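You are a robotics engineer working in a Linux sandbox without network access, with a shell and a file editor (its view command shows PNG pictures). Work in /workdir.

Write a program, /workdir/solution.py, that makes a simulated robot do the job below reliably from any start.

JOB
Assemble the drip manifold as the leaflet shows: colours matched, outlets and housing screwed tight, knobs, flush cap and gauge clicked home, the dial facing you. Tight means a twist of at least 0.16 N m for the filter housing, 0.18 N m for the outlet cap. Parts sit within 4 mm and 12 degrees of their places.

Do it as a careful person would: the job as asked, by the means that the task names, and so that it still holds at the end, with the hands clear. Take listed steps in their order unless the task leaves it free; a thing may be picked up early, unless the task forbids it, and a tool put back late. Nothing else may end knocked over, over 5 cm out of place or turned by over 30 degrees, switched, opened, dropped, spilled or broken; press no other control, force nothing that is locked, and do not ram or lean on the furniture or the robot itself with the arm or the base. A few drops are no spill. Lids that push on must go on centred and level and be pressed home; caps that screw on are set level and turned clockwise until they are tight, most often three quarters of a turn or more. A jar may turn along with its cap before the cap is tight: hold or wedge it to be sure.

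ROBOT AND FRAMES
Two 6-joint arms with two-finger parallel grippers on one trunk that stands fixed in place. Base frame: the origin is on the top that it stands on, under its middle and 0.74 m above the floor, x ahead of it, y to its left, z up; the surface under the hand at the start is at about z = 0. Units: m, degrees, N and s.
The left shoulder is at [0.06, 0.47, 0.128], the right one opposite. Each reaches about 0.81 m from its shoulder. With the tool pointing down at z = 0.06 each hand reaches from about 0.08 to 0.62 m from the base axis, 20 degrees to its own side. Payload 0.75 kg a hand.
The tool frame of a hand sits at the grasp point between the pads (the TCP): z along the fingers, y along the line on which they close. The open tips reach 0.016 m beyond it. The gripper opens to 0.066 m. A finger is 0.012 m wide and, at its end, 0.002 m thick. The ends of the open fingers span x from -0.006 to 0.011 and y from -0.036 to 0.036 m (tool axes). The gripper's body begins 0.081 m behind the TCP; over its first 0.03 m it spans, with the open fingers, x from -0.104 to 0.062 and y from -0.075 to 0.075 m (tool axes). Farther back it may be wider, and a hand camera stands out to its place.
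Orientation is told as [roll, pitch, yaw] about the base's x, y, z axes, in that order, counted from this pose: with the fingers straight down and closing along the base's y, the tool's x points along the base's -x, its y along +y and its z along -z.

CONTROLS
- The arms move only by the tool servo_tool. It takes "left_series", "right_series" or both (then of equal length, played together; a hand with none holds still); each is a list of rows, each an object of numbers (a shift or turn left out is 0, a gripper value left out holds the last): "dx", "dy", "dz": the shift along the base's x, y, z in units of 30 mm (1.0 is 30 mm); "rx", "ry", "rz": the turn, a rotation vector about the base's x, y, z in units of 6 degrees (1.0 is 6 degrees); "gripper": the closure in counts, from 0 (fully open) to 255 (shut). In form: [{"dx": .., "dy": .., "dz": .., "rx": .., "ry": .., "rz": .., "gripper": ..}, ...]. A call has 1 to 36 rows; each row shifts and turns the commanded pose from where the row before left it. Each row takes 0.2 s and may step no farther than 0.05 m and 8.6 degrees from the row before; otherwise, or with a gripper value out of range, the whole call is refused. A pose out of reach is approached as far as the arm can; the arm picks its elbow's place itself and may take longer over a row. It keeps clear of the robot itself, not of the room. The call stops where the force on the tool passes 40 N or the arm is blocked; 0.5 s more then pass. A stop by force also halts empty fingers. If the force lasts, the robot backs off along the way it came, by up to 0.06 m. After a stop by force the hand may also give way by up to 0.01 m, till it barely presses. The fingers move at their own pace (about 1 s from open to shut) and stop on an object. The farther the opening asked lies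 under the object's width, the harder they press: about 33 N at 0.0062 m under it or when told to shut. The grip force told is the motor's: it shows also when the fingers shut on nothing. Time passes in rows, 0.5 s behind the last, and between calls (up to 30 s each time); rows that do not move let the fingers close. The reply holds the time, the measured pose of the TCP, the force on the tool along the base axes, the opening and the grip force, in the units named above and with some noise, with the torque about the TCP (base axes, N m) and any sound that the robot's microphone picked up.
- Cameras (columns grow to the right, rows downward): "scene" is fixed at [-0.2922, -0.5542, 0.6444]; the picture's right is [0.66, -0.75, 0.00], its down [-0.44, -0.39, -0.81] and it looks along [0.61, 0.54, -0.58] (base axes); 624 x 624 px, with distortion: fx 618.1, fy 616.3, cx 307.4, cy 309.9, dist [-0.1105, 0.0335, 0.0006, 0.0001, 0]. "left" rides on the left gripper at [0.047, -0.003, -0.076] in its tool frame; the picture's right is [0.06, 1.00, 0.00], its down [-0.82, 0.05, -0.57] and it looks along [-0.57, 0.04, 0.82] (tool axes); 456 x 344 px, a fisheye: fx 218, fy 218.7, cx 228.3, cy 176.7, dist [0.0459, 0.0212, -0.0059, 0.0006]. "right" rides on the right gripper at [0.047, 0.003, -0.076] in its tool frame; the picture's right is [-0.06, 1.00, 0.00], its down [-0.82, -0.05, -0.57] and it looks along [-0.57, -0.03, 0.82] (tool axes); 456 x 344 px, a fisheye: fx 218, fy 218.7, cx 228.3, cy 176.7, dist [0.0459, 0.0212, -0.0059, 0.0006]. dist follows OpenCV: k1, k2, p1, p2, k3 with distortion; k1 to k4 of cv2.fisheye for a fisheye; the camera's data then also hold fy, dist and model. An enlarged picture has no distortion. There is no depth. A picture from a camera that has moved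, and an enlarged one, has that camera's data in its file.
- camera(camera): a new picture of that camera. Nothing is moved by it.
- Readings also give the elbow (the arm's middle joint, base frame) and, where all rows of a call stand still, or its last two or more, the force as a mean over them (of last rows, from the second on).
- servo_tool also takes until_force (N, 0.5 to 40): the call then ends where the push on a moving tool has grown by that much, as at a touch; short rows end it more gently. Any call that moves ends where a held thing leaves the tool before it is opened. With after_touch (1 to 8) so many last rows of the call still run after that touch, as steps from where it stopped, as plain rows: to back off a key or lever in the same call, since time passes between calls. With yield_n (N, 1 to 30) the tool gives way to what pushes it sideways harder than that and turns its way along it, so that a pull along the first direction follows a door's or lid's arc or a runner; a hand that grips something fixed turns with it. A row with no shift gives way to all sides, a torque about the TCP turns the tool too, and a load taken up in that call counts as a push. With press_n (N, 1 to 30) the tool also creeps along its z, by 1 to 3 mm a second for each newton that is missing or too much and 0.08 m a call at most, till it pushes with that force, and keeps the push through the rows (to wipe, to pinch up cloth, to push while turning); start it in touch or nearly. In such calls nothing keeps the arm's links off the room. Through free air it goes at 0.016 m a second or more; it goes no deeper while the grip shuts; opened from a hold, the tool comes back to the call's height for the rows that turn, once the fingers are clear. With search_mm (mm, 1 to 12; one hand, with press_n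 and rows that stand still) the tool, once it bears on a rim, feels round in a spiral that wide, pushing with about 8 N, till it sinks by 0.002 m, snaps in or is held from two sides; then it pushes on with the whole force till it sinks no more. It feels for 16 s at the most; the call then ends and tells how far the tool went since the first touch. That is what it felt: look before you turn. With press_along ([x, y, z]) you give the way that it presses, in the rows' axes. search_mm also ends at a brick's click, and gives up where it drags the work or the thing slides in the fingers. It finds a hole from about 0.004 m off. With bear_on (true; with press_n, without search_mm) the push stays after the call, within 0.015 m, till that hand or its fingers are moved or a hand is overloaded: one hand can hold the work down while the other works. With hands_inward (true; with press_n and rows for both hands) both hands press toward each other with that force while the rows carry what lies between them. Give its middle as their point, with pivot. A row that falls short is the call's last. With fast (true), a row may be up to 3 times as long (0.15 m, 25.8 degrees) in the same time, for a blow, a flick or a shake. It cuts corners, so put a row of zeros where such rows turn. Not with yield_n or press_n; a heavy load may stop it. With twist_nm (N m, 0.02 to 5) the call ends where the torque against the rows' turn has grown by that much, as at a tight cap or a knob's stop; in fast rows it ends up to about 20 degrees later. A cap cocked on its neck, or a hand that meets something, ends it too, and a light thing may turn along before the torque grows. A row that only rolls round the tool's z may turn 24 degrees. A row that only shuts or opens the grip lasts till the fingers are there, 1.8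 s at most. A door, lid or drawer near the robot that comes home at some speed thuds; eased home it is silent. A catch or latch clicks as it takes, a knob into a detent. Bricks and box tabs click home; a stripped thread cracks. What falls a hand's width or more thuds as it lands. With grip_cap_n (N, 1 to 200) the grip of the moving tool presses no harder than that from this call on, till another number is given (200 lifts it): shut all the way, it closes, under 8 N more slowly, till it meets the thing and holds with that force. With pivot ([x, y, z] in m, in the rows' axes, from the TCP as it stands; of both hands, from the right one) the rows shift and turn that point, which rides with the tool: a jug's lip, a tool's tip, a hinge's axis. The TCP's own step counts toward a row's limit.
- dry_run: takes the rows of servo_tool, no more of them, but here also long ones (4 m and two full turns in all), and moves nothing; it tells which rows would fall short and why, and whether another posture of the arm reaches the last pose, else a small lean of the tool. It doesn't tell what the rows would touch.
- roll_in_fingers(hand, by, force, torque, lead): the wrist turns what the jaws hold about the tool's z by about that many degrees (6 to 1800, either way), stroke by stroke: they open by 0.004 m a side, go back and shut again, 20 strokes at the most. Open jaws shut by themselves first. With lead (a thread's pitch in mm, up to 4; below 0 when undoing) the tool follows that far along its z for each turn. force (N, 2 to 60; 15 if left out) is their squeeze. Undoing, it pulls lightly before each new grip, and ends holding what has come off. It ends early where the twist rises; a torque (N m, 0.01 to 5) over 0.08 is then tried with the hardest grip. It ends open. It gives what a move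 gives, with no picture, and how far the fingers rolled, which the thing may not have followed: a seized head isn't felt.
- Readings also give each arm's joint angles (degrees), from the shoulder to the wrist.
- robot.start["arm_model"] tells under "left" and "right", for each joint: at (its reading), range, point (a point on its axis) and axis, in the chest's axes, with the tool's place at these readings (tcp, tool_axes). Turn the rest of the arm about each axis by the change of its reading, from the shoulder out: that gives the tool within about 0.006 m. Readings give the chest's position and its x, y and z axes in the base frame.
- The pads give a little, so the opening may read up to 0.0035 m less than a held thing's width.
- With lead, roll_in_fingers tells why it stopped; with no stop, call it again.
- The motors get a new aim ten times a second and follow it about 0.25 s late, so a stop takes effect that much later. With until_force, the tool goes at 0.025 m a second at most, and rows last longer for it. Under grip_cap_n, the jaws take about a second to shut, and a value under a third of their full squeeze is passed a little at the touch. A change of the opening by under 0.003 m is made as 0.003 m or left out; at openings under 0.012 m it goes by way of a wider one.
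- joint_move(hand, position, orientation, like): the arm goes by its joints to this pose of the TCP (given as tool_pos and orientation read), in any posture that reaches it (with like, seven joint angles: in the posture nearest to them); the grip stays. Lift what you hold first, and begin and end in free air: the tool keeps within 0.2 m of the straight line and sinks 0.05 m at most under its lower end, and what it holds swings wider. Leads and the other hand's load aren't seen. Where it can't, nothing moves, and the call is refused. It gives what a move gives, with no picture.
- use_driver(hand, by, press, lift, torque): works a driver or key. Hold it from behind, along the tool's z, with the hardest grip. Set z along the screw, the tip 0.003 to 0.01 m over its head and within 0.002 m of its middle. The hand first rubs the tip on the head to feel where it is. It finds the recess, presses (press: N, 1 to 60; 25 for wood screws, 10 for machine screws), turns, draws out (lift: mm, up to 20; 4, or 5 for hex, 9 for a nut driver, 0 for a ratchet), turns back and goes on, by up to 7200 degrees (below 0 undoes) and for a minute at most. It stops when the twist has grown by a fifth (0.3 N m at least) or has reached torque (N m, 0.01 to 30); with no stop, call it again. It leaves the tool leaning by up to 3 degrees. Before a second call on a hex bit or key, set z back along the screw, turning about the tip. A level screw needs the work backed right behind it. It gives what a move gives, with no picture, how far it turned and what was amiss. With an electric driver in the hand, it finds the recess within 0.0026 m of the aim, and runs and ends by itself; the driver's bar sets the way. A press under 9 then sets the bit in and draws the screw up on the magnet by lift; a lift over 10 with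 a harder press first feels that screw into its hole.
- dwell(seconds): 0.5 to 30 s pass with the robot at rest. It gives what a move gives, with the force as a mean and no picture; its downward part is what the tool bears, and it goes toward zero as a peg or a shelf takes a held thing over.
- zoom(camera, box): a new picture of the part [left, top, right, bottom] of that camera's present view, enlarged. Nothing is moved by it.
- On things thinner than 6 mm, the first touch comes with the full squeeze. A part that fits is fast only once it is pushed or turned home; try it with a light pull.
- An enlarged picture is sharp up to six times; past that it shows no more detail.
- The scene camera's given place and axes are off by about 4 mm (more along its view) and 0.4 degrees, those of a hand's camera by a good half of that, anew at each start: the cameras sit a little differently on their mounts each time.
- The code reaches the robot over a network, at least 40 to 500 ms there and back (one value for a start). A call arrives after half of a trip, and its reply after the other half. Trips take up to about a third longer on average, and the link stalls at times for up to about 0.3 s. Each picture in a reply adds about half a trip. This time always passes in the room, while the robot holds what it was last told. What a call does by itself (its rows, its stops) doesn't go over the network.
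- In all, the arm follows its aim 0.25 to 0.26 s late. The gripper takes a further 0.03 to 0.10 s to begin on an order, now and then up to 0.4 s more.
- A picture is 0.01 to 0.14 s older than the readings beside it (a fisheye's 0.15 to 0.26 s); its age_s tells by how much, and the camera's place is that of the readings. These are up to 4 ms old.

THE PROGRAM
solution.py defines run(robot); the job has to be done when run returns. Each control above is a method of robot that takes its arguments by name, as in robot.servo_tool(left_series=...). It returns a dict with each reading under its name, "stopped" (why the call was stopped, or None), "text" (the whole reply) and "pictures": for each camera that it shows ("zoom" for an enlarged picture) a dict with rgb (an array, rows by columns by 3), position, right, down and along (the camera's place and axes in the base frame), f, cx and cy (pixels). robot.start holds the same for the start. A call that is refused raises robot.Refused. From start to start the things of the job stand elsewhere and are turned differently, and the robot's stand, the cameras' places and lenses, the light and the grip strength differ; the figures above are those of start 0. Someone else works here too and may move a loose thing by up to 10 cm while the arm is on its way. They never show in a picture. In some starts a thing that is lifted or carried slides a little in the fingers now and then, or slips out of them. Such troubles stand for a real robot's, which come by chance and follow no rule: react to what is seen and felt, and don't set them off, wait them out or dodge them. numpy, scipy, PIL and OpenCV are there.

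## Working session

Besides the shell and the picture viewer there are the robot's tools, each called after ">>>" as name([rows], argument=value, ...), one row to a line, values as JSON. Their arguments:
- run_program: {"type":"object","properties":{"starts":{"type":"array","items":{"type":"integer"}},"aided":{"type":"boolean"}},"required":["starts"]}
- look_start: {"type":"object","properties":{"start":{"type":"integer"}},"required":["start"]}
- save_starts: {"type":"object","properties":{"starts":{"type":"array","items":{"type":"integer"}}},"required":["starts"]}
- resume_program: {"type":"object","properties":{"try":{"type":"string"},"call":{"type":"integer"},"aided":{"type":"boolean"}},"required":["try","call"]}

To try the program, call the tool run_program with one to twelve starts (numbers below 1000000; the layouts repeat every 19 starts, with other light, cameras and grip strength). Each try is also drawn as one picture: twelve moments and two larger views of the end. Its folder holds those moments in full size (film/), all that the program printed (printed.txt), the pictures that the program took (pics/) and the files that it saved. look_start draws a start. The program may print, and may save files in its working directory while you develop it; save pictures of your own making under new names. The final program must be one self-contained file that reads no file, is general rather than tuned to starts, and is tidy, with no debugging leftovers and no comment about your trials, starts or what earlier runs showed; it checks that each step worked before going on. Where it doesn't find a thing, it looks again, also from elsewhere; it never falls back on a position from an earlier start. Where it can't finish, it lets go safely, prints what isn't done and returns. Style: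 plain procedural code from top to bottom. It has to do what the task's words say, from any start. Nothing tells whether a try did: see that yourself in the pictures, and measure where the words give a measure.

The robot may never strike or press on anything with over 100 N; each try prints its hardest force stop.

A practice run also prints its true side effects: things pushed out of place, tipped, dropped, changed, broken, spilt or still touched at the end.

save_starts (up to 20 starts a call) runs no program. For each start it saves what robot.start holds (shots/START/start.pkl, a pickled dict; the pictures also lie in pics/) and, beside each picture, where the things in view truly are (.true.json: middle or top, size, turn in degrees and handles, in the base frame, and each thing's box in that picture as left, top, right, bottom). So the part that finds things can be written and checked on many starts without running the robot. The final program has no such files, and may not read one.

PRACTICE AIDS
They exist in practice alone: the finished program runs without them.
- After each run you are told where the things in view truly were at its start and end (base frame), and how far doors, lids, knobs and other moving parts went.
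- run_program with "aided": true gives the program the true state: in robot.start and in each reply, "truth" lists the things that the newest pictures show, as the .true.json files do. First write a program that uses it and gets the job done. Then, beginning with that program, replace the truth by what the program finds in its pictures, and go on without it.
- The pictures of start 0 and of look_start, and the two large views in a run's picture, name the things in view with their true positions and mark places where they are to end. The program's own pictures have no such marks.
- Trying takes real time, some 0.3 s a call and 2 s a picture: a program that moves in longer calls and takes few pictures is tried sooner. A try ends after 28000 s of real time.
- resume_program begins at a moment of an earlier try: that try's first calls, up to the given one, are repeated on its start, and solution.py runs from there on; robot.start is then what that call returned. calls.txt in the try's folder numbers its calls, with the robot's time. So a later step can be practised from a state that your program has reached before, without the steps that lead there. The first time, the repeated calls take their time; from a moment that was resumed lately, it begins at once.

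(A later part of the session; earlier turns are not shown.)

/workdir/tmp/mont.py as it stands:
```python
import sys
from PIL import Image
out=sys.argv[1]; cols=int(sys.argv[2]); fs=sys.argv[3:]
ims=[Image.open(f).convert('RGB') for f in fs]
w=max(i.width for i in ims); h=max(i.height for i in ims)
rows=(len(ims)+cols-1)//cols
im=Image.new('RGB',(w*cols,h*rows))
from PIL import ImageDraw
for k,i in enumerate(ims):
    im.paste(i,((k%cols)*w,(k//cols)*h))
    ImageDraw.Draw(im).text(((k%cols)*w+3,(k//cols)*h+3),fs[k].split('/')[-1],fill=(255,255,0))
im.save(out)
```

View /workdir/tmp/a.png

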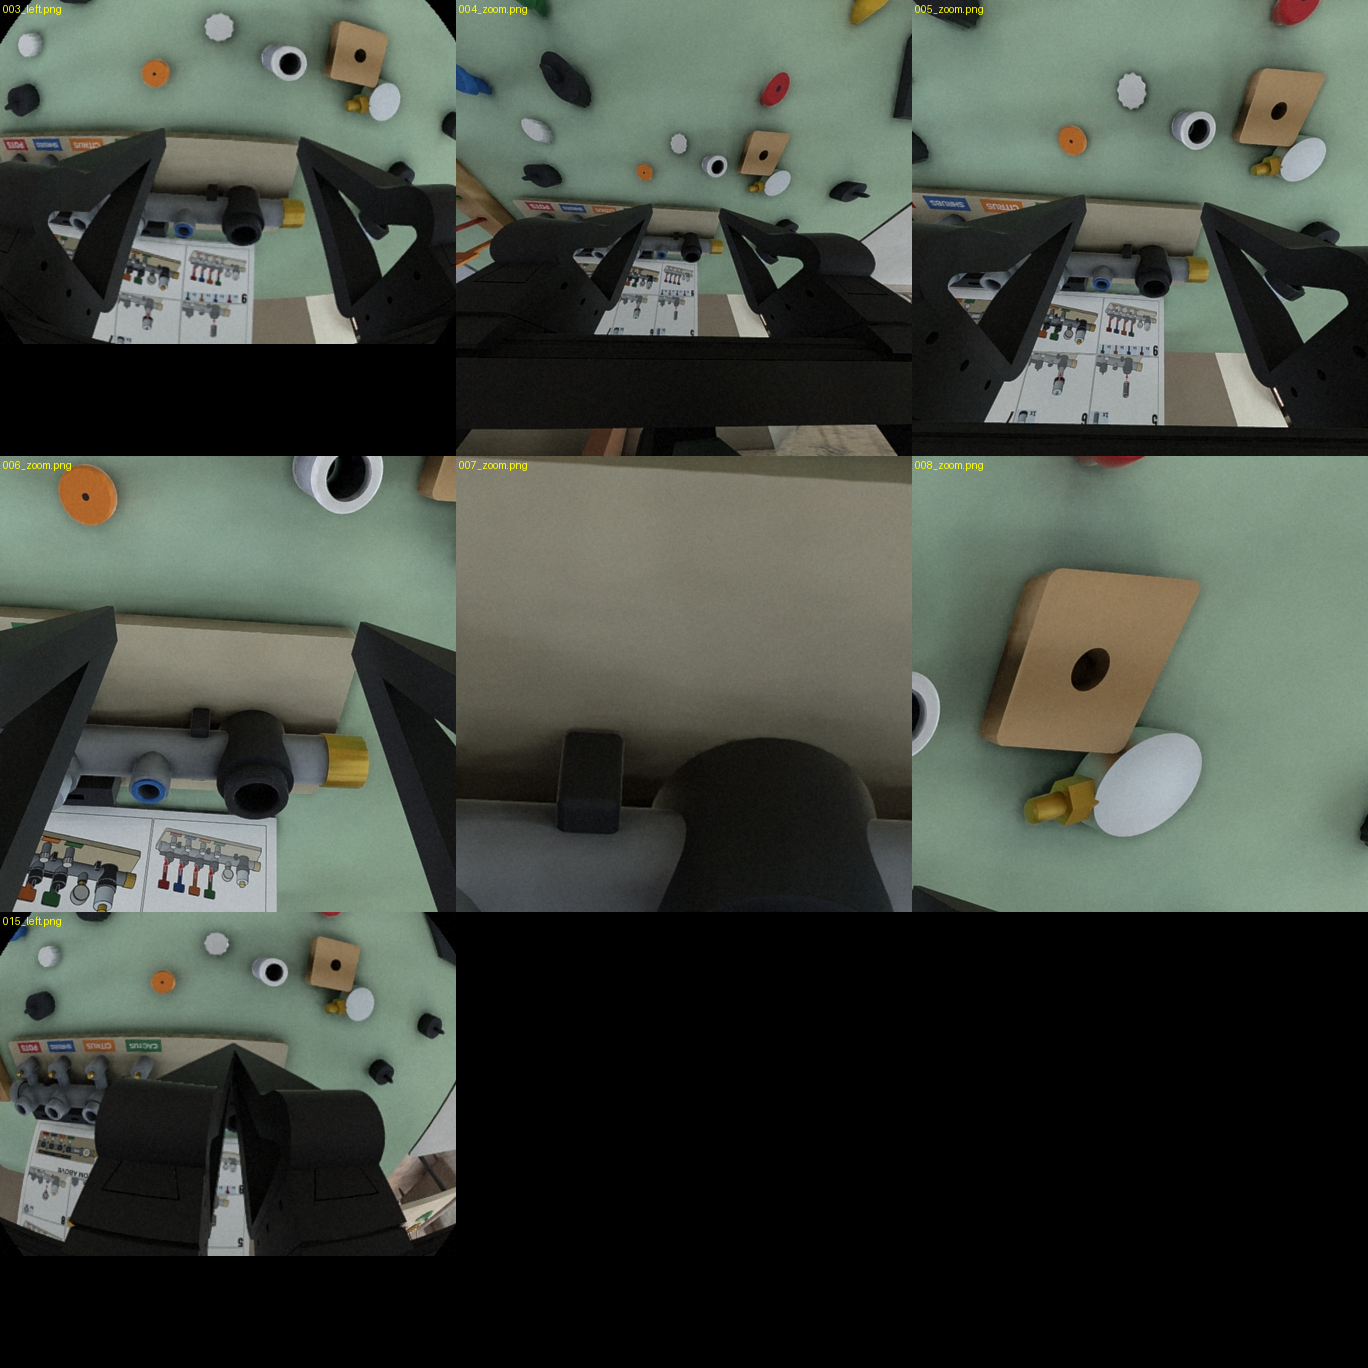

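```bash
cd /workdir; mkdir -p dev; cat > dev/rec.py <<'E'
import pickle, numpy as np, time
class Rec:
    """records every call and reply of the robot"""
    def __init__(s, robot, name='log.pkl'):
        s.r=robot; s.start=robot.start; s.Refused=robot.Refused; s.f=open(name,'wb'); s.n=0
        s._w('start',{},robot.start)
    def _w(s,n,kw,r):
        pickle.dump((n,kw,r),s.f); s.f.flush()
    def __getattr__(s,n):
        fn=getattr(s.r,n)
        def g(**kw):
            r=fn(**kw); s.n+=1; s._w(n,kw,r); return r
        return g
def load(p):
    out=[]
    with open(p,'rb') as f:
        while True:
            try: out.append(pickle.load(f))
            except (EOFError,pickle.UnpicklingError): break
    return out
E
cat > solution.py <<'E'
import numpy as np, sys
sys.path.insert(0,'/workdir/dev')
from rec import Rec
def run(robot):
    robot=Rec(robot)
    def show(tag,r):
        print(tag,r['left_tool_pos'],r['left_orientation'],r['left_ft_force'],r['left_joint angles'],r['clock'])
    r=robot.servo_tool(left_series=[dict(dx=0,dy=-1,dz=-.5)]*4); show('init',r)
    for ax in ('dz','dx','dy'):
        for sg,n in ((1,10),(-1,16),(1,6)):
            for i in range(n):
                r=robot.servo_tool(left_series=[{ax:sg*1.5/30}]); show(f'{ax} {sg}',r)
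    for i in range(3):
        r=robot.dwell(seconds=2); show('dwell',r)
E
```

```text
(no output)
```

>>> run_program(starts=[0])

```text
start 0: the program ran to its end; ended at 102 s after 100 calls; force stops 0; side effects: none; picture: runs/005_start0/film.png
truly, at the start (base frame, m): drip manifold middle [0.393, -0.001, 0.039], turned -90.0 degrees; filter screen middle [0.238, 0.164, 0.029], turned 63.0 degrees; flow insert middle [0.109, -0.04, 0.013], turned -79.0 degrees; line marker middle [0.321, -0.298, 0.056], turned -89.0 degrees; flow insert middle [0.256, 0.053, 0.013], turned 61.0 degrees; line marker middle [0.413, -0.297, 0.056], turned -89.0 degrees; flow insert middle [0.17, -0.149, 0.013], turned 24.0 degrees; line marker middle [0.275, -0.299, 0.056], turned -89.0 degrees; flow insert middle [0.155, 0.226, 0.013], turned -161.0 degrees; line marker middle [0.367, -0.298, 0.056], turned -89.0 degrees; filter housing middle [0.459, 0.347, 0.025], turned -21.0 degrees; pressure gauge middle [0.264, 0.279, 0.01], turned -160.0 degrees; outlet cap middle [0.267, 0.444, 0.021], turned -105.0 degrees; valve knob middle [0.214, 0.109, 0.008], turned -3.0 degrees; outlet cap middle [0.357, 0.376, 0.021], turned -61.0 degrees; valve knob middle [0.3, -0.387, 0.008], turned 165.0 degrees
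truly, at the end (base frame, m): drip manifold middle [0.393, -0.001, 0.039], turned -90.0 degrees; filter screen middle [0.238, 0.164, 0.029], turned 63.0 degrees; flow insert middle [0.109, -0.04, 0.013], turned -79.0 degrees; line marker middle [0.321, -0.298, 0.056], turned -89.0 degrees; flow insert middle [0.256, 0.053, 0.013], turned 61.0 degrees; line marker middle [0.413, -0.297, 0.056], turned -89.0 degrees; flow insert middle [0.17, -0.149, 0.013], turned 24.0 degrees; line marker middle [0.275, -0.299, 0.056], turned -89.0 degrees; flow insert middle [0.155, 0.226, 0.013], turned -161.0 degrees; line marker middle [0.367, -0.298, 0.056], turned -89.0 degrees; filter housing middle [0.459, 0.347, 0.025], turned -21.0 degrees; pressure gauge middle [0.264, 0.279, 0.01], turned -160.0 degrees; outlet cap middle [0.267, 0.444, 0.021], turned -105.0 degrees; valve knob middle [0.214, 0.109, 0.008], turned -3.0 degrees; outlet cap middle [0.357, 0.376, 0.021], turned -61.0 degrees; valve knob middle [0.3, -0.387, 0.008], turned 165.0 degrees
.0, 0.0, 66.9, -0.1, 88.8, 50.5] 75.3
dy -1 [0.3639, 0.0987, 0.159] [1.2, 0.7, 0.0] [-5.3, 8.0, -6.4] [50.8, 26.0, 0.0, 66.5, -0.1, 88.9, 50.7] 76.2
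dy -1 [0.3641, 0.098, 0.1606] [1.0, 0.6, 0.0] [-5.9, 8.7, -5.5] [50.8, 26.0, 0.0, 66.3, -0.1, 89.0, 50.7] 77.2
dy -1 [0.3636, 0.0956, 0.1642] [0.8, 0.4, 0.0] [-6.7, 9.0, -5.7] [51.0, 26.0, 0.0, 65.5, -0.1, 89.4, 50.9] 78.1
dy -1 [0.3638, 0.0948, 0.1665] [0.5, 0.2, 0.0] [-9.7, 12.5, -6.3] [51.1, 26.0, 0.0, 65.1, -0.1, 89.5, 51.0] 79.1
dy -1 [0.3638, 0.0934, 0.1689] [0.3, 0.1, 0.0] [-10.2, 15.4, -6.4] [51.2, 26.0, 0.0, 64.6, -0.1, 89.7, 51.1] 80.1
dy -1 [0.3634, 0.0927, 0.169] [0.3, 0.0, 0.0] [-10.5, 13.8, -5.1] [51.3, 26.0, 0.0, 64.5, -0.1, 89.8, 51.2] 81.2
dy -1 [0.3638, 0.0907, 0.1689] [0.3, 0.0, 0.0] [-10.8, 15.8, -6.6] [51.4, 26.4, 0.0, 63.9, -0.1, 89.9, 51.3] 82.1
dy -1 [0.364, 0.0894, 0.1681] [0.3, 0.0, 0.0] [-11.6, 15.4, -7.3] [51.5, 26.7, 0.0, 63.5, -0.1, 90.1, 51.4] 83.0
dy -1 [0.364, 0.0874, 0.169] [0.3, 0.0, 0.0] [-11.4, 15.5, -6.3] [51.6, 27.0, 0.0, 62.9, -0.1, 90.4, 51.5] 84.0
dy -1 [0.3637, 0.0855, 0.1696] [0.3, 0.0, 0.0] [-10.9, 14.8, -5.9] [51.8, 27.3, 0.0, 62.2, -0.1, 90.6, 51.7] 84.9
dy -1 [0.3635, 0.0849, 0.1691] [0.3, 0.0, 0.0] [-11.6, 14.8, -6.3] [51.8, 27.5, 0.0, 62.1, -0.1, 90.6, 51.8] 85.8
dy -1 [0.3632, 0.0827, 0.1686] [0.3, 0.0, 0.0] [-12.5, 16.1, -7.0] [52.0, 27.8, 0.0, 61.6, -0.1, 90.8, 51.9] 86.8
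dy -1 [0.363, 0.0822, 0.1682] [0.3, 0.0, 0.0] [-10.5, 16.0, -6.2] [52.1, 27.9, 0.0, 61.6, -0.1, 90.8, 52.0] 87.8
dy 1 [0.3631, 0.0822, 0.1684] [0.3, 0.0, 0.0] [-6.3, 8.9, -3.4] [52.1, 27.9, 0.0, 61.5, -0.1, 90.8, 52.0] 88.7
dy 1 [0.3631, 0.0821, 0.1684] [0.3, 0.0, 0.0] [0.4, -0.9, 2.6] [52.1, 27.9, 0.0, 61.5, -0.1, 90.8, 52.0] 89.6
dy 1 [0.3625, 0.0831, 0.1663] [0.6, 0.2, 0.0] [5.8, -8.0, 6.0] [52.0, 28.0, 0.0, 61.8, -0.1, 90.8, 52.0] 90.6
dy 1 [0.3628, 0.0849, 0.1638] [0.8, 0.4, 0.0] [7.7, -10.2, 5.6] [51.9, 28.0, 0.0, 62.3, -0.1, 90.7, 51.8] 91.5
dy 1 [0.3628, 0.0861, 0.1623] [1.0, 0.6, 0.0] [8.8, -11.6, 5.1] [51.8, 27.9, 0.0, 62.6, -0.1, 90.6, 51.8] 92.5
dy 1 [0.3627, 0.0869, 0.1601] [1.2, 0.7, 0.0] [9.2, -12.5, 4.5] [51.7, 27.9, 0.0, 63.1, -0.1, 90.4, 51.7] 93.4
dwell [0.3627, 0.0873, 0.1599] [1.2, 0.8, 0.0] [7.6, -9.9, 3.6] [51.7, 27.9, 0.0, 63.2, -0.1, 90.4, 51.7] 96.2
dwell [0.363, 0.0877, 0.1599] [1.2, 0.8, 0.0] [6.3, -8.4, 3.0] [51.7, 27.8, 0.0, 63.3, -0.1, 90.3, 51.7] 98.9
dwell [0.363, 0.0879, 0.16] [1.2, 0.7, 0.1] [4.7, -6.9, 1.3] [51.7, 27.8, 0.0, 63.3, -0.1, 90.3, 51.7] 101.6
```

```bash
cd /workdir; d=$(ls -d runs/*|tail -1); echo $d; cat $d/printed.txt | cut -c1-200
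```

```text
runs/005_start0
init [0.3616, 0.0939, 0.1697] [0.8, 0.5, 0.0] [-10.2, 14.3, -4.2] [51.3, 26.1, 0.0, 64.3, -0.1, 90.6, 51.2] 1.4
dz 1 [0.3629, 0.0906, 0.1705] [0.3, 0.1, 0.0] [-11.7, 15.0, -6.2] [51.4, 26.4, 0.0, 63.6, -0.1, 90.4, 51.4] 2.4
dz 1 [0.363, 0.09, 0.1722] [0.2, 0.1, 0.0] [-11.7, 14.3, -6.7] [51.5, 26.4, 0.0, 63.3, -0.1, 90.6, 51.4] 3.4
dz 1 [0.3631, 0.0898, 0.1737] [0.2, 0.1, 0.0] [-12.1, 14.7, -6.7] [51.5, 26.5, 0.0, 62.8, -0.1, 90.9, 51.4] 4.3
dz 1 [0.3634, 0.0896, 0.1744] [0.2, 0.1, 0.0] [-11.8, 15.5, -7.5] [51.5, 26.6, 0.0, 62.5, -0.1, 91.1, 51.4] 5.2
dz 1 [0.3635, 0.0892, 0.1761] [0.3, 0.1, 0.0] [-12.6, 15.8, -7.0] [51.5, 26.7, 0.0, 62.1, -0.1, 91.5, 51.4] 6.2
dz 1 [0.3632, 0.0897, 0.177] [0.4, 0.2, 0.0] [-10.3, 15.0, -7.6] [51.5, 26.7, 0.0, 61.9, -0.1, 91.9, 51.4] 7.2
dz 1 [0.3632, 0.0892, 0.1787] [0.3, 0.1, 0.0] [-10.9, 14.2, -7.2] [51.5, 26.7, 0.0, 61.5, -0.1, 92.1, 51.4] 8.2
dz 1 [0.363, 0.0894, 0.1795] [0.4, 0.2, 0.0] [-10.2, 14.2, -6.4] [51.5, 26.7, 0.0, 61.3, -0.1, 92.4, 51.4] 9.1
dz 1 [0.3628, 0.0895, 0.1796] [0.5, 0.2, 0.0] [-10.6, 13.9, -6.8] [51.5, 26.7, 0.0, 61.3, -0.1, 92.5, 51.4] 10.1
dz 1 [0.3628, 0.0897, 0.1807] [0.5, 0.2, 0.0] [-10.6, 13.6, -7.2] [51.5, 26.8, 0.0, 61.1, -0.1, 92.7, 51.5] 11.1
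dz -1 [0.363, 0.0894, 0.1825] [0.4, 0.2, 0.0] [-1.1, 1.6, 2.0] [51.5, 26.8, 0.0, 60.7, -0.1, 92.9, 51.5] 12.0
dz -1 [0.3633, 0.089, 0.1823] [0.3, 0.1, 0.0] [2.4, -2.9, 4.7] [51.5, 26.8, 0.0, 60.7, -0.1, 92.8, 51.5] 13.1
dz -1 [0.3633, 0.0892, 0.1803] [0.3, 0.1, 0.0] [4.4, -5.5, 6.4] [51.5, 26.8, 0.0, 61.1, -0.1, 92.5, 51.5] 14.0
dz -1 [0.3635, 0.0889, 0.1799] [0.3, 0.1, 0.0] [2.3, -3.8, 5.2] [51.5, 26.8, 0.0, 61.2, -0.1, 92.3, 51.5] 15.2
dz -1 [0.3632, 0.089, 0.1763] [0.4, 0.2, 0.0] [5.6, -5.9, 6.0] [51.5, 26.8, 0.0, 61.8, -0.1, 91.8, 51.5] 16.2
dz -1 [0.3635, 0.0885, 0.1758] [0.3, 0.1, 0.0] [3.7, -4.0, 6.1] [51.5, 26.8, 0.0, 61.9, -0.1, 91.6, 51.5] 17.1
dz -1 [0.3632, 0.0888, 0.1733] [0.4, 0.2, 0.0] [5.7, -6.1, 6.5] [51.5, 26.8, 0.0, 62.3, -0.1, 91.2, 51.5] 18.1
dz -1 [0.3632, 0.0888, 0.1714] [0.4, 0.2, 0.0] [5.3, -6.0, 5.6] [51.5, 26.9, 0.0, 62.7, -0.1, 90.9, 51.5] 19.0
dz -1 [0.363, 0.089, 0.1697] [0.5, 0.2, 0.0] [5.2, -5.9, 5.2] [51.5, 26.9, 0.0, 63.0, -0.1, 90.6, 51.5] 19.9
dz -1 [0.3634, 0.0886, 0.1695] [0.4, 0.1, 0.0] [4.3, -5.2, 6.4] [51.5, 26.9, 0.0, 63.1, -0.1, 90.4, 51.5] 20.9
dz -1 [0.3633, 0.0888, 0.167] [0.5, 0.2, 0.0] [2.8, -3.7, 4.4] [51.5, 26.9, 0.0, 63.5, -0.1, 90.1, 51.5] 21.8
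dz -1 [0.3634, 0.0887, 0.1667] [0.4, 0.2, 0.0] [3.8, -4.2, 3.8] [51.6, 26.9, 0.0, 63.5, -0.1, 90.0, 51.5] 22.8
dz -1 [0.363, 0.0888, 0.1643] [0.5, 0.2, 0.0] [5.9, -6.3, 5.7] [51.6, 26.9, 0.0, 64.0, -0.1, 89.7, 51.5] 23.7
dz -1 [0.3635, 0.0885, 0.1631] [0.4, 0.1, 0.0] [4.7, -5.8, 5.8] [51.6, 26.9, 0.0, 64.2, -0.1, 89.3, 51.5] 24.7
dz -1 [0.3631, 0.0889, 0.161] [0.5, 0.2, 0.0] [4.4, -6.2, 6.2] [51.6, 26.9, 0.0, 64.6, -0.1, 89.0, 51.5] 25.7
dz -1 [0.3631, 0.0887, 0.1601] [0.4, 0.2, 0.0] [3.1, -3.3, 4.3] [51.6, 26.9, 0.0, 64.8, -0.1, 88.8, 51.5] 26.6
dz 1 [0.3631, 0.0888, 0.1599] [0.5, 0.2, 0.0] [4.2, -6.0, 4.3] [51.6, 26.9, 0.0, 64.8, -0.1, 88.8, 51.5] 27.6
dz 1 [0.3629, 0.089, 0.1598] [0.5, 0.2, 0.0] [-7.8, 9.8, -4.7] [51.6, 26.9, 0.0, 64.8, -0.1, 88.9, 51.5] 28.5
dz 1 [0.3627, 0.0894, 0.1599] [0.7, 0.3, 0.0] [-8.4, 11.0, -4.8] [51.6, 26.9, 0.0, 64.8, -0.1, 89.0, 51.5] 29.5
dz 1 [0.3628, 0.0893, 0.1614] [0.6, 0.3, 0.0] [-5.1, 5.8, -3.1] [51.6, 26.9, 0.0, 64.4, -0.1, 89.3, 51.5] 30.4
dz 1 [0.3623, 0.0898, 0.1618] [0.8, 0.4, 0.0] [-9.4, 11.3, -6.9] [51.6, 26.9, 0.0, 64.4, -0.1, 89.6, 51.5] 31.4
dz 1 [0.3626, 0.0895, 0.1647] [0.7, 0.4, 0.0] [-9.3, 12.0, -5.9] [51.6, 26.9, 0.0, 63.8, -0.1, 90.0, 51.5] 32.3
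dx 1 [0.3627, 0.0894, 0.165] [0.7, 0.3, 0.0] [-8.0, 9.6, -4.7] [51.6, 26.9, 0.0, 63.8, -0.1, 90.1, 51.5] 33.3
dx 1 [0.3645, 0.0888, 0.1681] [0.4, 0.1, 0.0] [-12.0, 13.2, -6.5] [51.4, 26.9, 0.0, 63.2, -0.1, 90.2, 51.4] 34.2
dx 1 [0.3659, 0.0884, 0.17] [0.2, 0.0, 0.0] [-13.1, 14.5, -7.0] [51.3, 27.2, 0.0, 62.5, -0.1, 90.6, 51.3] 35.3
dx 1 [0.3666, 0.089, 0.1696] [0.3, 0.0, 0.0] [-12.0, 13.6, -6.3] [51.2, 27.2, 0.0, 62.5, -0.1, 90.6, 51.2] 36.2
dx 1 [0.3682, 0.0883, 0.1692] [0.2, 0.0, 0.0] [-12.5, 14.8, -6.7] [51.1, 27.5, 0.0, 62.1, -0.1, 90.7, 51.1] 37.1
dx 1 [0.3693, 0.0881, 0.169] [0.3, 0.0, 0.0] [-12.6, 15.1, -6.8] [51.1, 27.8, 0.0, 61.7, -0.1, 90.8, 51.0] 38.1
dx 1 [0.3712, 0.0879, 0.1689] [0.3, 0.0, 0.0] [-12.1, 14.6, -6.3] [50.9, 28.0, 0.0, 61.2, -0.1, 91.0, 50.8] 39.0
dx 1 [0.3726, 0.089, 0.1688] [0.3, 0.0, 0.0] [-10.6, 13.3, -5.5] [50.7, 28.1, 0.0, 61.2, -0.1, 91.0, 50.6] 40.0
dx 1 [0.3743, 0.0891, 0.1687] [0.3, 0.0, 0.0] [-13.3, 15.0, -6.8] [50.5, 28.4, 0.0, 60.7, -0.1, 91.1, 50.5] 40.9
dx 1 [0.3761, 0.0889, 0.1683] [0.3, 0.1, 0.0] [-13.2, 15.3, -7.3] [50.4, 28.7, 0.0, 60.3, -0.1, 91.3, 50.3] 41.9
dx -1 [0.3763, 0.0889, 0.1686] [0.3, 0.1, 0.0] [-6.1, 8.2, -1.7] [50.4, 28.7, 0.0, 60.2, -0.1, 91.4, 50.3] 42.8
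dx -1 [0.3763, 0.0888, 0.1686] [0.3, 0.1, 0.0] [1.5, -2.1, 2.5] [50.4, 28.7, 0.0, 60.2, -0.1, 91.4, 50.3] 43.8
dx -1 [0.3751, 0.0891, 0.1673] [0.5, 0.2, 0.0] [5.6, -6.4, 5.0] [50.5, 28.7, 0.0, 60.4, -0.1, 91.4, 50.4] 44.7
dx -1 [0.3733, 0.0885, 0.1658] [0.7, 0.4, 0.0] [7.7, -8.4, 6.2] [50.7, 28.7, 0.0, 60.7, -0.1, 91.4, 50.6] 45.7
dx -1 [0.372, 0.0888, 0.1629] [1.0, 0.6, 0.0] [8.4, -9.8, 4.7] [50.8, 28.7, 0.0, 61.2, -0.1, 91.2, 50.7] 46.6
dx -1 [0.371, 0.0892, 0.1617] [1.1, 0.7, 0.0] [9.3, -11.2, 5.0] [50.9, 28.7, 0.0, 61.5, -0.1, 91.1, 50.8] 47.6
dx -1 [0.3694, 0.0886, 0.1595] [1.3, 0.8, 0.0] [10.0, -12.3, 4.8] [51.0, 28.7, 0.0, 61.9, -0.1, 90.9, 51.0] 48.5
dx -1 [0.3682, 0.0883, 0.158] [1.4, 0.9, 0.0] [11.5, -13.4, 5.1] [51.1, 28.7, 0.0, 62.2, -0.1, 90.8, 51.1] 49.5
dx -1 [0.367, 0.0881, 0.1569] [1.5, 1.0, 0.0] [12.3, -15.1, 3.7] [51.3, 28.7, 0.0, 62.4, -0.1, 90.7, 51.2] 50.5
dx -1 [0.3656, 0.0881, 0.1551] [1.7, 1.1, 0.0] [12.7, -14.8, 4.2] [51.4, 28.7, 0.0, 62.9, -0.1, 90.5, 51.4] 51.5
dx -1 [0.3636, 0.0885, 0.1537] [1.9, 1.3, 0.0] [14.6, -17.1, 3.8] [51.5, 28.5, 0.0, 63.3, -0.1, 90.4, 51.5] 52.5
dx -1 [0.3627, 0.0886, 0.154] [1.9, 1.3, 0.0] [14.0, -17.1, 3.7] [51.6, 28.3, 0.0, 63.6, -0.1, 90.3, 51.6] 53.4
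dx -1 [0.3609, 0.0881, 0.1533] [1.9, 1.3, 0.0] [13.9, -17.2, 3.7] [51.8, 28.1, 0.0, 64.1, -0.1, 90.1, 51.8] 54.4
dx -1 [0.3598, 0.0885, 0.1542] [1.8, 1.2, 0.0] [13.8, -16.7, 4.1] [51.9, 27.9, 0.0, 64.3, -0.1, 90.0, 51.8] 55.3
dx -1 [0.358, 0.088, 0.1537] [1.9, 1.2, 0.0] [13.7, -16.9, 3.0] [52.1, 27.8, 0.0, 64.6, -0.1, 89.9, 52.0] 56.3
dx -1 [0.3563, 0.0889, 0.153] [1.9, 1.2, 0.0] [13.7, -16.8, 4.0] [52.2, 27.4, 0.0, 65.4, -0.1, 89.5, 52.1] 57.2
dx 1 [0.3562, 0.089, 0.1531] [1.8, 1.2, 0.0] [10.7, -12.7, 1.0] [52.2, 27.3, 0.0, 65.4, -0.1, 89.5, 52.1] 58.1
dx 1 [0.3562, 0.0887, 0.1537] [1.8, 1.2, 0.0] [-3.5, 2.6, -6.7] [52.2, 27.3, 0.0, 65.4, -0.1, 89.5, 52.1] 59.1
dx 1 [0.3578, 0.0884, 0.1559] [1.5, 1.0, 0.0] [-4.6, 5.5, -7.9] [52.1, 27.3, 0.0, 65.0, -0.1, 89.5, 52.0] 60.0
dx 1 [0.3583, 0.0883, 0.1571] [1.4, 0.9, 0.0] [-5.3, 5.3, -7.1] [52.1, 27.3, 0.0, 64.8, -0.1, 89.6, 52.0] 61.0
dx 1 [0.3594, 0.0889, 0.158] [1.3, 0.8, 0.0] [-6.0, 6.6, -6.3] [51.9, 27.2, 0.0, 64.6, -0.1, 89.7, 51.9] 61.9
dx 1 [0.3611, 0.0883, 0.1609] [1.0, 0.6, 0.0] [-8.0, 8.9, -5.8] [51.8, 27.2, 0.0, 64.1, -0.1, 89.9, 51.7] 62.9
dy 1 [0.3619, 0.0889, 0.1613] [1.0, 0.6, 0.0] [-1.5, 0.7, -3.0] [51.7, 27.2, 0.0, 64.0, -0.1, 89.9, 51.6] 63.8
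dy 1 [0.3621, 0.0897, 0.1609] [1.1, 0.6, 0.0] [9.5, -11.9, 3.2] [51.6, 27.2, 0.0, 64.1, -0.1, 89.9, 51.6] 64.8
dy 1 [0.3627, 0.0913, 0.1589] [1.3, 0.8, 0.0] [10.5, -13.1, 5.2] [51.4, 27.2, 0.0, 64.5, -0.1, 89.8, 51.4] 65.8
dy 1 [0.3631, 0.0918, 0.1589] [1.3, 0.8, 0.0] [10.2, -13.3, 4.0] [51.3, 27.2, 0.0, 64.6, -0.1, 89.8, 51.3] 66.7
dy 1 [0.363, 0.0945, 0.1552] [1.7, 1.2, 0.0] [12.5, -16.0, 4.2] [51.2, 27.2, 0.0, 65.3, -0.1, 89.6, 51.1] 67.7
dy 1 [0.3628, 0.0958, 0.1536] [1.8, 1.3, 0.0] [12.6, -17.0, 3.8] [51.1, 27.1, 0.0, 65.8, -0.1, 89.4, 51.1] 68.6
dy 1 [0.3634, 0.0972, 0.1538] [1.8, 1.2, 0.0] [13.7, -16.7, 3.6] [50.9, 26.9, 0.0, 66.0, -0.1, 89.3, 50.9] 69.5
dy 1 [0.3634, 0.0983, 0.1537] [1.8, 1.3, 0.0] [13.7, -16.8, 3.9] [50.8, 26.7, 0.0, 66.4, -0.1, 89.2, 50.8] 70.5
dy 1 [0.3627, 0.1002, 0.1536] [1.8, 1.2, 0.0] [12.6, -17.7, 3.4] [50.7, 26.3, 0.0, 67.1, -0.1, 88.8, 50.7] 71.5
dy 1 [0.3633, 0.101, 0.1538] [1.8, 1.2, 0.0] [13.2, -16.3, 4.8] [50.6, 26.2, 0.0, 67.2, -0.1, 88.8, 50.6] 72.4
dy -1 [0.3636, 0.1016, 0.154] [1.7, 1.2, 0.0] [4.8, -5.7, -1.1] [50.6, 26.0, 0.0, 67.4, -0.1, 88.7, 50.5] 73.4
dy -1 [0.3635, 0.1013, 0.1546] [1.6, 1.1, 0.0] [-2.3, 3.4, -6.7] [50.6, 26.0, 0.0, 67.3, -0.1, 88.7, 50.5] 74.3
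dy -1 [0.3644, 0.1001, 0.157] [1.3, 0.9, 0.0] [-4.3, 5.9, -6.6] [50.6, 26.0, 0.0, 66.9, -0.1, 88.8, 50.5] 75.3
dy -1 [0.3639, 0.0987, 0.159] [1.2, 0.7, 0.0] [-5.3, 8.0, -6.4] [50.8, 26.0, 0.0, 66.5, -0.1, 88.9, 50.7] 76.2
dy -1 [0.3641, 0.098, 0.1606] [1.0, 0.6, 0.0] [-5.9, 8.7, -5.5] [50.8, 26.0, 0.0, 66.3, -0.1, 89.0, 50.7] 77.2
dy -1 [0.3636, 0.0956, 0.1642] [0.8, 0.4, 0.0] [-6.7, 9.0, -5.7] [51.0, 26.0, 0.0, 65.5, -0.1, 89.4, 50.9] 78.1
dy -1 [0.3638, 0.0948, 0.1665] [0.5, 0.2, 0.0] [-9.7, 12.5, -6.3] [51.1, 26.0, 0.0, 65.1, -0.1, 89.5, 51.0] 79.1
dy -1 [0.3638, 0.0934, 0.1689] [0.3, 0.1, 0.0] [-10.2, 15.4, -6.4] [51.2, 26.0, 0.0, 64.6, -0.1, 89.7, 51.1] 80.1
dy -1 [0.3634, 0.0927, 0.169] [0.3, 0.0, 0.0] [-10.5, 13.8, -5.1] [51.3, 26.0, 0.0, 64.5, -0.1, 89.8, 51.2] 81.2
dy -1 [0.3638, 0.0907, 0.1689] [0.3, 0.0, 0.0] [-10.8, 15.8, -6.6] [51.4, 26.4, 0.0, 63.9, -0.1, 89.9, 51.3] 82.1
dy -1 [0.364, 0.0894, 0.1681] [0.3, 0.0, 0.0] [-11.6, 15.4, -7.3] [51.5, 26.7, 0.0, 63.5, -0.1, 90.1, 51.4] 83.0
dy -1 [0.364, 0.0874, 0.169] [0.3, 0.0, 0.0] [-11.4, 15.5, -6.3] [51.6, 27.0, 0.0, 62.9, -0.1, 90.4, 51.5] 84.0
dy -1 [0.3637, 0.0855, 0.1696] [0.3, 0.0, 0.0] [-10.9, 14.8, -5.9] [51.8, 27.3, 0.0, 62.2, -0.1, 90.6, 51.7] 84.9
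dy -1 [0.3635, 0.0849, 0.1691] [0.3, 0.0, 0.0] [-11.6, 14.8, -6.3] [51.8, 27.5, 0.0, 62.1, -0.1, 90.6, 51.8] 85.8
dy -1 [0.3632, 0.0827, 0.1686] [0.3, 0.0, 0.0] [-12.5, 16.1, -7.0] [52.0, 27.8, 0.0, 61.6, -0.1, 90.8, 51.9] 86.8
dy -1 [0.363, 0.0822, 0.1682] [0.3, 0.0, 0.0] [-10.5, 16.0, -6.2] [52.1, 27.9, 0.0, 61.6, -0.1, 90.8, 52.0] 87.8
dy 1 [0.3631, 0.0822, 0.1684] [0.3, 0.0, 0.0] [-6.3, 8.9, -3.4] [52.1, 27.9, 0.0, 61.5, -0.1, 90.8, 52.0] 88.7
dy 1 [0.3631, 0.0821, 0.1684] [0.3, 0.0, 0.0] [0.4, -0.9, 2.6] [52.1, 27.9, 0.0, 61.5, -0.1, 90.8, 52.0] 89.6
dy 1 [0.3625, 0.0831, 0.1663] [0.6, 0.2, 0.0] [5.8, -8.0, 6.0] [52.0, 28.0, 0.0, 61.8, -0.1, 90.8, 52.0] 90.6
dy 1 [0.3628, 0.0849, 0.1638] [0.8, 0.4, 0.0] [7.7, -10.2, 5.6] [51.9, 28.0, 0.0, 62.3, -0.1, 90.7, 51.8] 91.5
dy 1 [0.3628, 0.0861, 0.1623] [1.0, 0.6, 0.0] [8.8, -11.6, 5.1] [51.8, 27.9, 0.0, 62.6, -0.1, 90.6, 51.8] 92.5
dy 1 [0.3627, 0.0869, 0.1601] [1.2, 0.7, 0.0] [9.2, -12.5, 4.5] [51.7, 27.9, 0.0, 63.1, -0.1, 90.4, 51.7] 93.4
dwell [0.3627, 0.0873, 0.1599] [1.2, 0.8, 0.0] [7.6, -9.9, 3.6] [51.7, 27.9, 0.0, 63.2, -0.1, 90.4, 51.7] 96.2
dwell [0.363, 0.0877, 0.1599] [1.2, 0.8, 0.0] [6.3, -8.4, 3.0] [51.7, 27.8, 0.0, 63.3, -0.1, 90.3, 51.7] 98.9
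dwell [0.363, 0.0879, 0.16] [1.2, 0.7, 0.1] [4.7, -6.9, 1.3] [51.7, 27.8, 0.0, 63.3, -0.1, 90.3, 51.7] 101.6
```

```bash
cd /workdir; cat > dev/base.py <<'E'
import numpy as np, cv2
from scipy.spatial.transform import Rotation as Rot
R0=np.diag([-1.,1.,-1.])
def rotv(v): return Rot.from_rotvec(v).as_matrix()
def logr(R): return Rot.from_matrix(R).as_rotvec()
def rz(d): return rotv([0,0,np.radians(d)])
def ry(d): return rotv([0,np.radians(d),0])
def rx(d): return rotv([np.radians(d),0,0])
def T(R=np.eye(3),p=(0,0,0)):
    M=np.eye(4); M[:3,:3]=R; M[:3,3]=p; return M
inv=np.linalg.inv
def unit(v): v=np.asarray(v,float); return v/np.linalg.norm(v,axis=-1,keepdims=True)
def app(M,P): return np.asarray(P,float)@M[:3,:3].T+M[:3,3]
def tool(r,h): return T(Rot.from_euler('xyz',r[h+'_orientation'],degrees=True).as_matrix()@R0,r[h+'_tool_pos'])
def campose(p):
    R=np.array([p['right'],p['down'],p['along']],float).T
    u,_,v=np.linalg.svd(R); return T(u@v,p['position'])
def proj(p,P):
    P=np.asarray(P,float); z=np.maximum(P[...,2],1e-6); x=P[...,0]/z; y=P[...,1]/z
    m=p.get('model')
    if m=='fisheye':
        r=np.hypot(P[...,0],P[...,1])+1e-12; t=np.arctan2(r,P[...,2]); k=p['dist']
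        d=t*(1+k[0]*t**2+k[1]*t**4+k[2]*t**6+k[3]*t**8); x=P[...,0]/r*d; y=P[...,1]/r*d
    elif m=='radial':
        k=p['dist']; r2=x*x+y*y; g=1+k[0]*r2+k[1]*r2**2+k[4]*r2**3
        x,y=x*g+2*k[2]*x*y+k[3]*(r2+2*x*x), y*g+k[2]*(r2+2*y*y)+2*k[3]*x*y
    return np.stack([p['f']*x+p['cx'],p.get('fy',p['f'])*y+p['cy']],-1)
def rays(p,uv):
    uv=np.asarray(uv,float); x=(uv[...,0]-p['cx'])/p['f']; y=(uv[...,1]-p['cy'])/p.get('fy',p['f'])
    m=p.get('model')
    if m=='fisheye':
        d=np.hypot(x,y)+1e-12; t=d.copy(); k=p['dist']
        for i in range(12): t=d/(1+k[0]*t**2+k[1]*t**4+k[2]*t**6+k[3]*t**8)
        return np.stack([x/d*np.sin(t),y/d*np.sin(t),np.cos(t)],-1)
    if m=='radial':
        k=p['dist']; x0,y0=x,y
        for i in range(10):
            r2=x*x+y*y; g=1+k[0]*r2+k[1]*r2**2+k[4]*r2**3
            x,y=(x0-2*k[2]*x*y-k[3]*(r2+2*x*x))/g,(y0-k[2]*(r2+2*y*y)-2*k[3]*x*y)/g
    return unit(np.stack([x,y,np.ones_like(x)],-1))
def onplane(p,C,uv,z):
    d=rays(p,uv)@C[:3,:3].T
    return C[:3,3]+d*((z-C[2,3])/d[...,2])[...,None]
def down(yaw=0,lean=0): return rz(yaw)@ry(-lean)@R0
def rows(dp,dr,step=.04,turn=8,grip=None):
    n=int(max(1,np.ceil(np.linalg.norm(dp)/step),np.ceil(np.degrees(np.linalg.norm(dr))/turn)))
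    a=np.asarray(dp)/n/.03; b=np.degrees(dr)/n/6
    row=dict(dx=a[0],dy=a[1],dz=a[2],rx=b[0],ry=b[1],rz=b[2])
    if grip is not None: row['gripper']=grip
    return [{k:float(v) for k,v in row.items()} for _ in range(n)]
class Arm:
    def __init__(s,robot,h):
        s.robot=robot; s.h=h; s.r=robot.start; s.fish=robot.start['pictures'][h]
        s.mount=inv(tool(s.r,h))@campose(s.fish)
    def now(s): return tool(s.r,s.h)
    def servo(s,rw,**k):
        while rw:
            s.r=s.robot.servo_tool(**{s.h+'_series':rw[:36]},**k); rw=rw[36:]
            if s.r['stopped']: print('STOP',s.r['stopped']); break
        return s.r
    def go(s,p,R,n=1,**k):
        for i in range(n):
            M=s.now(); s.servo(rows(np.array(p)-M[:3,3],logr(R@M[:3,:3].T),**k)+[{}])
    def cam(s): return s.robot.camera(camera=s.h)['pictures'][s.h]
    def zoom(s,box): return s.robot.zoom(camera=s.h,box=[float(b) for b in box])['pictures']['zoom']
    def zoom_at(s,P,half):
        Pc=app(inv(s.now()@s.mount),P); u,v=proj(s.fish,Pc); w=max(half/np.linalg.norm(Pc)*s.fish['f'],30)
        u=np.clip(u,w,456-w); v=np.clip(v,w,344-w)
        return s.zoom([u-w,v-w,u+w,v+w])
E
cat > solution.py <<'E'
import numpy as np, sys
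sys.path.insert(0,'/workdir/dev')
from rec import Rec
from base import *
def run(robot):
    robot=Rec(robot)
    L=Arm(robot,'left'); Rr=Arm(robot,'right')
    Rr.go([.25,-.35,.25],down(0))
    def shots(A,p,yaw,lean,pts):
        A.go(p,down(yaw,lean)); A.servo([{}]*2)
        A.cam(); A.zoom([56,0,400,344])
        for q in pts: A.zoom_at(np.array(q),.06)
    shots(L,[.39,.20,.16],0,0,[[.385,.2,.06],[.385,.13,.06]])
    shots(L,[.39,.12,.15],0,0,[[.385,.13,.06],[.35,.06,.04]])
    shots(L,[.39,.06,.15],0,0,[[.39,.06,.06],[.34,.06,.03],[.34,0,.03]])
    shots(L,[.40,.06,.15],-50,20,[[.39,.06,.06],[.34,.06,.03]])
    shots(L,[.36,.15,.13],-20,35,[[.385,.15,.06]])
    shots(L,[.42,.1,.17],-90,10,[[.40,.06,.06],[.39,.16,.06]])
    L.go([.25,.3,.25],down(0))
    shots(Rr,[.39,-.12,.18],0,0,[[.385,-.12,.06],[.35,-.1,.03]])
    shots(Rr,[.39,-.06,.15],0,0,[[.39,-.06,.06],[.34,-.06,.03],[.34,0,.03]])
    shots(Rr,[.40,-.0,.15],50,20,[[.39,0,.06],[.34,-.03,.03]])
    shots(Rr,[.37,-.03,.13],10,35,[[.385,-.03,.06]])
    shots(Rr,[.43,.0,.17],90,15,[[.41,0,.06],[.41,-.06,.06]])
    shots(Rr,[.36,-.2,.2],20,20,[[.38,-.15,.04]])
E
```

```text
(no output)
```

>>> run_program(starts=[8])

```text
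start 8: the program ran to its end; ended at 65 s after 73 calls; force stops 0; side effects: none; picture: runs/006_start8/film.png
truly, at the start (base frame, m): drip manifold middle [0.367, 0.038, 0.039], turned -90.0 degrees; filter screen middle [0.217, 0.165, 0.029], turned -34.0 degrees; flow insert middle [0.117, 0.172, 0.013], turned 124.0 degrees; line marker middle [0.308, -0.231, 0.056], turned -86.0 degrees; flow insert middle [0.249, 0.45, 0.013], turned 170.0 degrees; line marker middle [0.4, -0.225, 0.056], turned -86.0 degrees; flow insert middle [0.103, 0.121, 0.013], turned 106.0 degrees; line marker middle [0.262, -0.234, 0.056], turned -86.0 degrees; flow insert middle [0.088, 0.293, 0.013], turned -70.0 degrees; line marker middle [0.354, -0.228, 0.056], turned -86.0 degrees; filter housing middle [0.456, 0.335, 0.025], turned -97.0 degrees; flush cap middle [0.17, 0.373, 0.008], turned -43.0 degrees; pressure gauge middle [0.001, 0.166, 0.01], turned -13.0 degrees; outlet cap middle [0.246, 0.075, 0.021], turned 43.0 degrees; valve knob middle [0.099, 0.073, 0.008], turned -90.0 degrees; outlet cap middle [0.353, 0.349, 0.021], turned 149.0 degrees
truly, at the end (base frame, m): drip manifold middle [0.367, 0.038, 0.039], turned -90.0 degrees; filter screen middle [0.217, 0.165, 0.029], turned -34.0 degrees; flow insert middle [0.117, 0.172, 0.013], turned 124.0 degrees; line marker middle [0.308, -0.231, 0.056], turned -86.0 degrees; line marker middle [0.4, -0.225, 0.056], turned -86.0 degrees; flow insert middle [0.103, 0.121, 0.013], turned 106.0 degrees; line marker middle [0.262, -0.234, 0.056], turned -86.0 degrees; flow insert middle [0.088, 0.293, 0.013], turned -70.0 degrees; line marker middle [0.354, -0.228, 0.056], turned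 -86.0 degrees; filter housing middle [0.456, 0.335, 0.025], turned -97.0 degrees; flush cap middle [0.17, 0.373, 0.008], turned -43.0 degrees; pressure gauge middle [0.001, 0.166, 0.01], turned -13.0 degrees; outlet cap middle [0.246, 0.075, 0.021], turned 43.0 degrees; valve knob middle [0.099, 0.073, 0.008], turned -90.0 degrees; outlet cap middle [0.353, 0.349, 0.021], turned 149.0 degrees; valve knob middle [0.364, -0.411, 0.008], turned -85.0 degrees
```

```bash
cd /workdir; P=runs/006_start8/pics; ls $P/*.png | xargs -n1 basename | tr '\n' ' '; python3 tmp/mont.py tmp/a.png 4 $(ls $P/*zoom.png | head -12); python3 tmp/mont.py tmp/b.png 4 $(ls $P/*zoom.png | sed -n 13,24p);python3 tmp/mont.py tmp/c.png 4 $(ls $P/*zoom.png | sed -n 25,36p)
```

```text
000_left.png 000_right.png 000_scene.png 005_left.png 006_zoom.png 007_zoom.png 008_zoom.png 011_left.png 012_zoom.png 013_zoom.png 015_zoom.png 018_left.png 019_zoom.png 020_zoom.png 021_zoom.png 022_zoom.png 026_left.png 027_zoom.png 028_zoom.png 029_zoom.png 033_left.png 034_zoom.png 035_zoom.png 039_left.png 040_zoom.png 041_zoom.png 042_zoom.png 047_right.png 048_zoom.png 049_zoom.png 050_zoom.png 054_right.png 055_zoom.png 056_zoom.png 057_zoom.png 058_zoom.png 062_right.png 063_zoom.png 064_zoom.png 065_zoom.png 069_right.png 070_zoom.png 071_zoom.png 075_right.png 076_zoom.png 077_zoom.png 078_zoom.png 082_right.png 083_zoom.png 084_zoom.png 
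```

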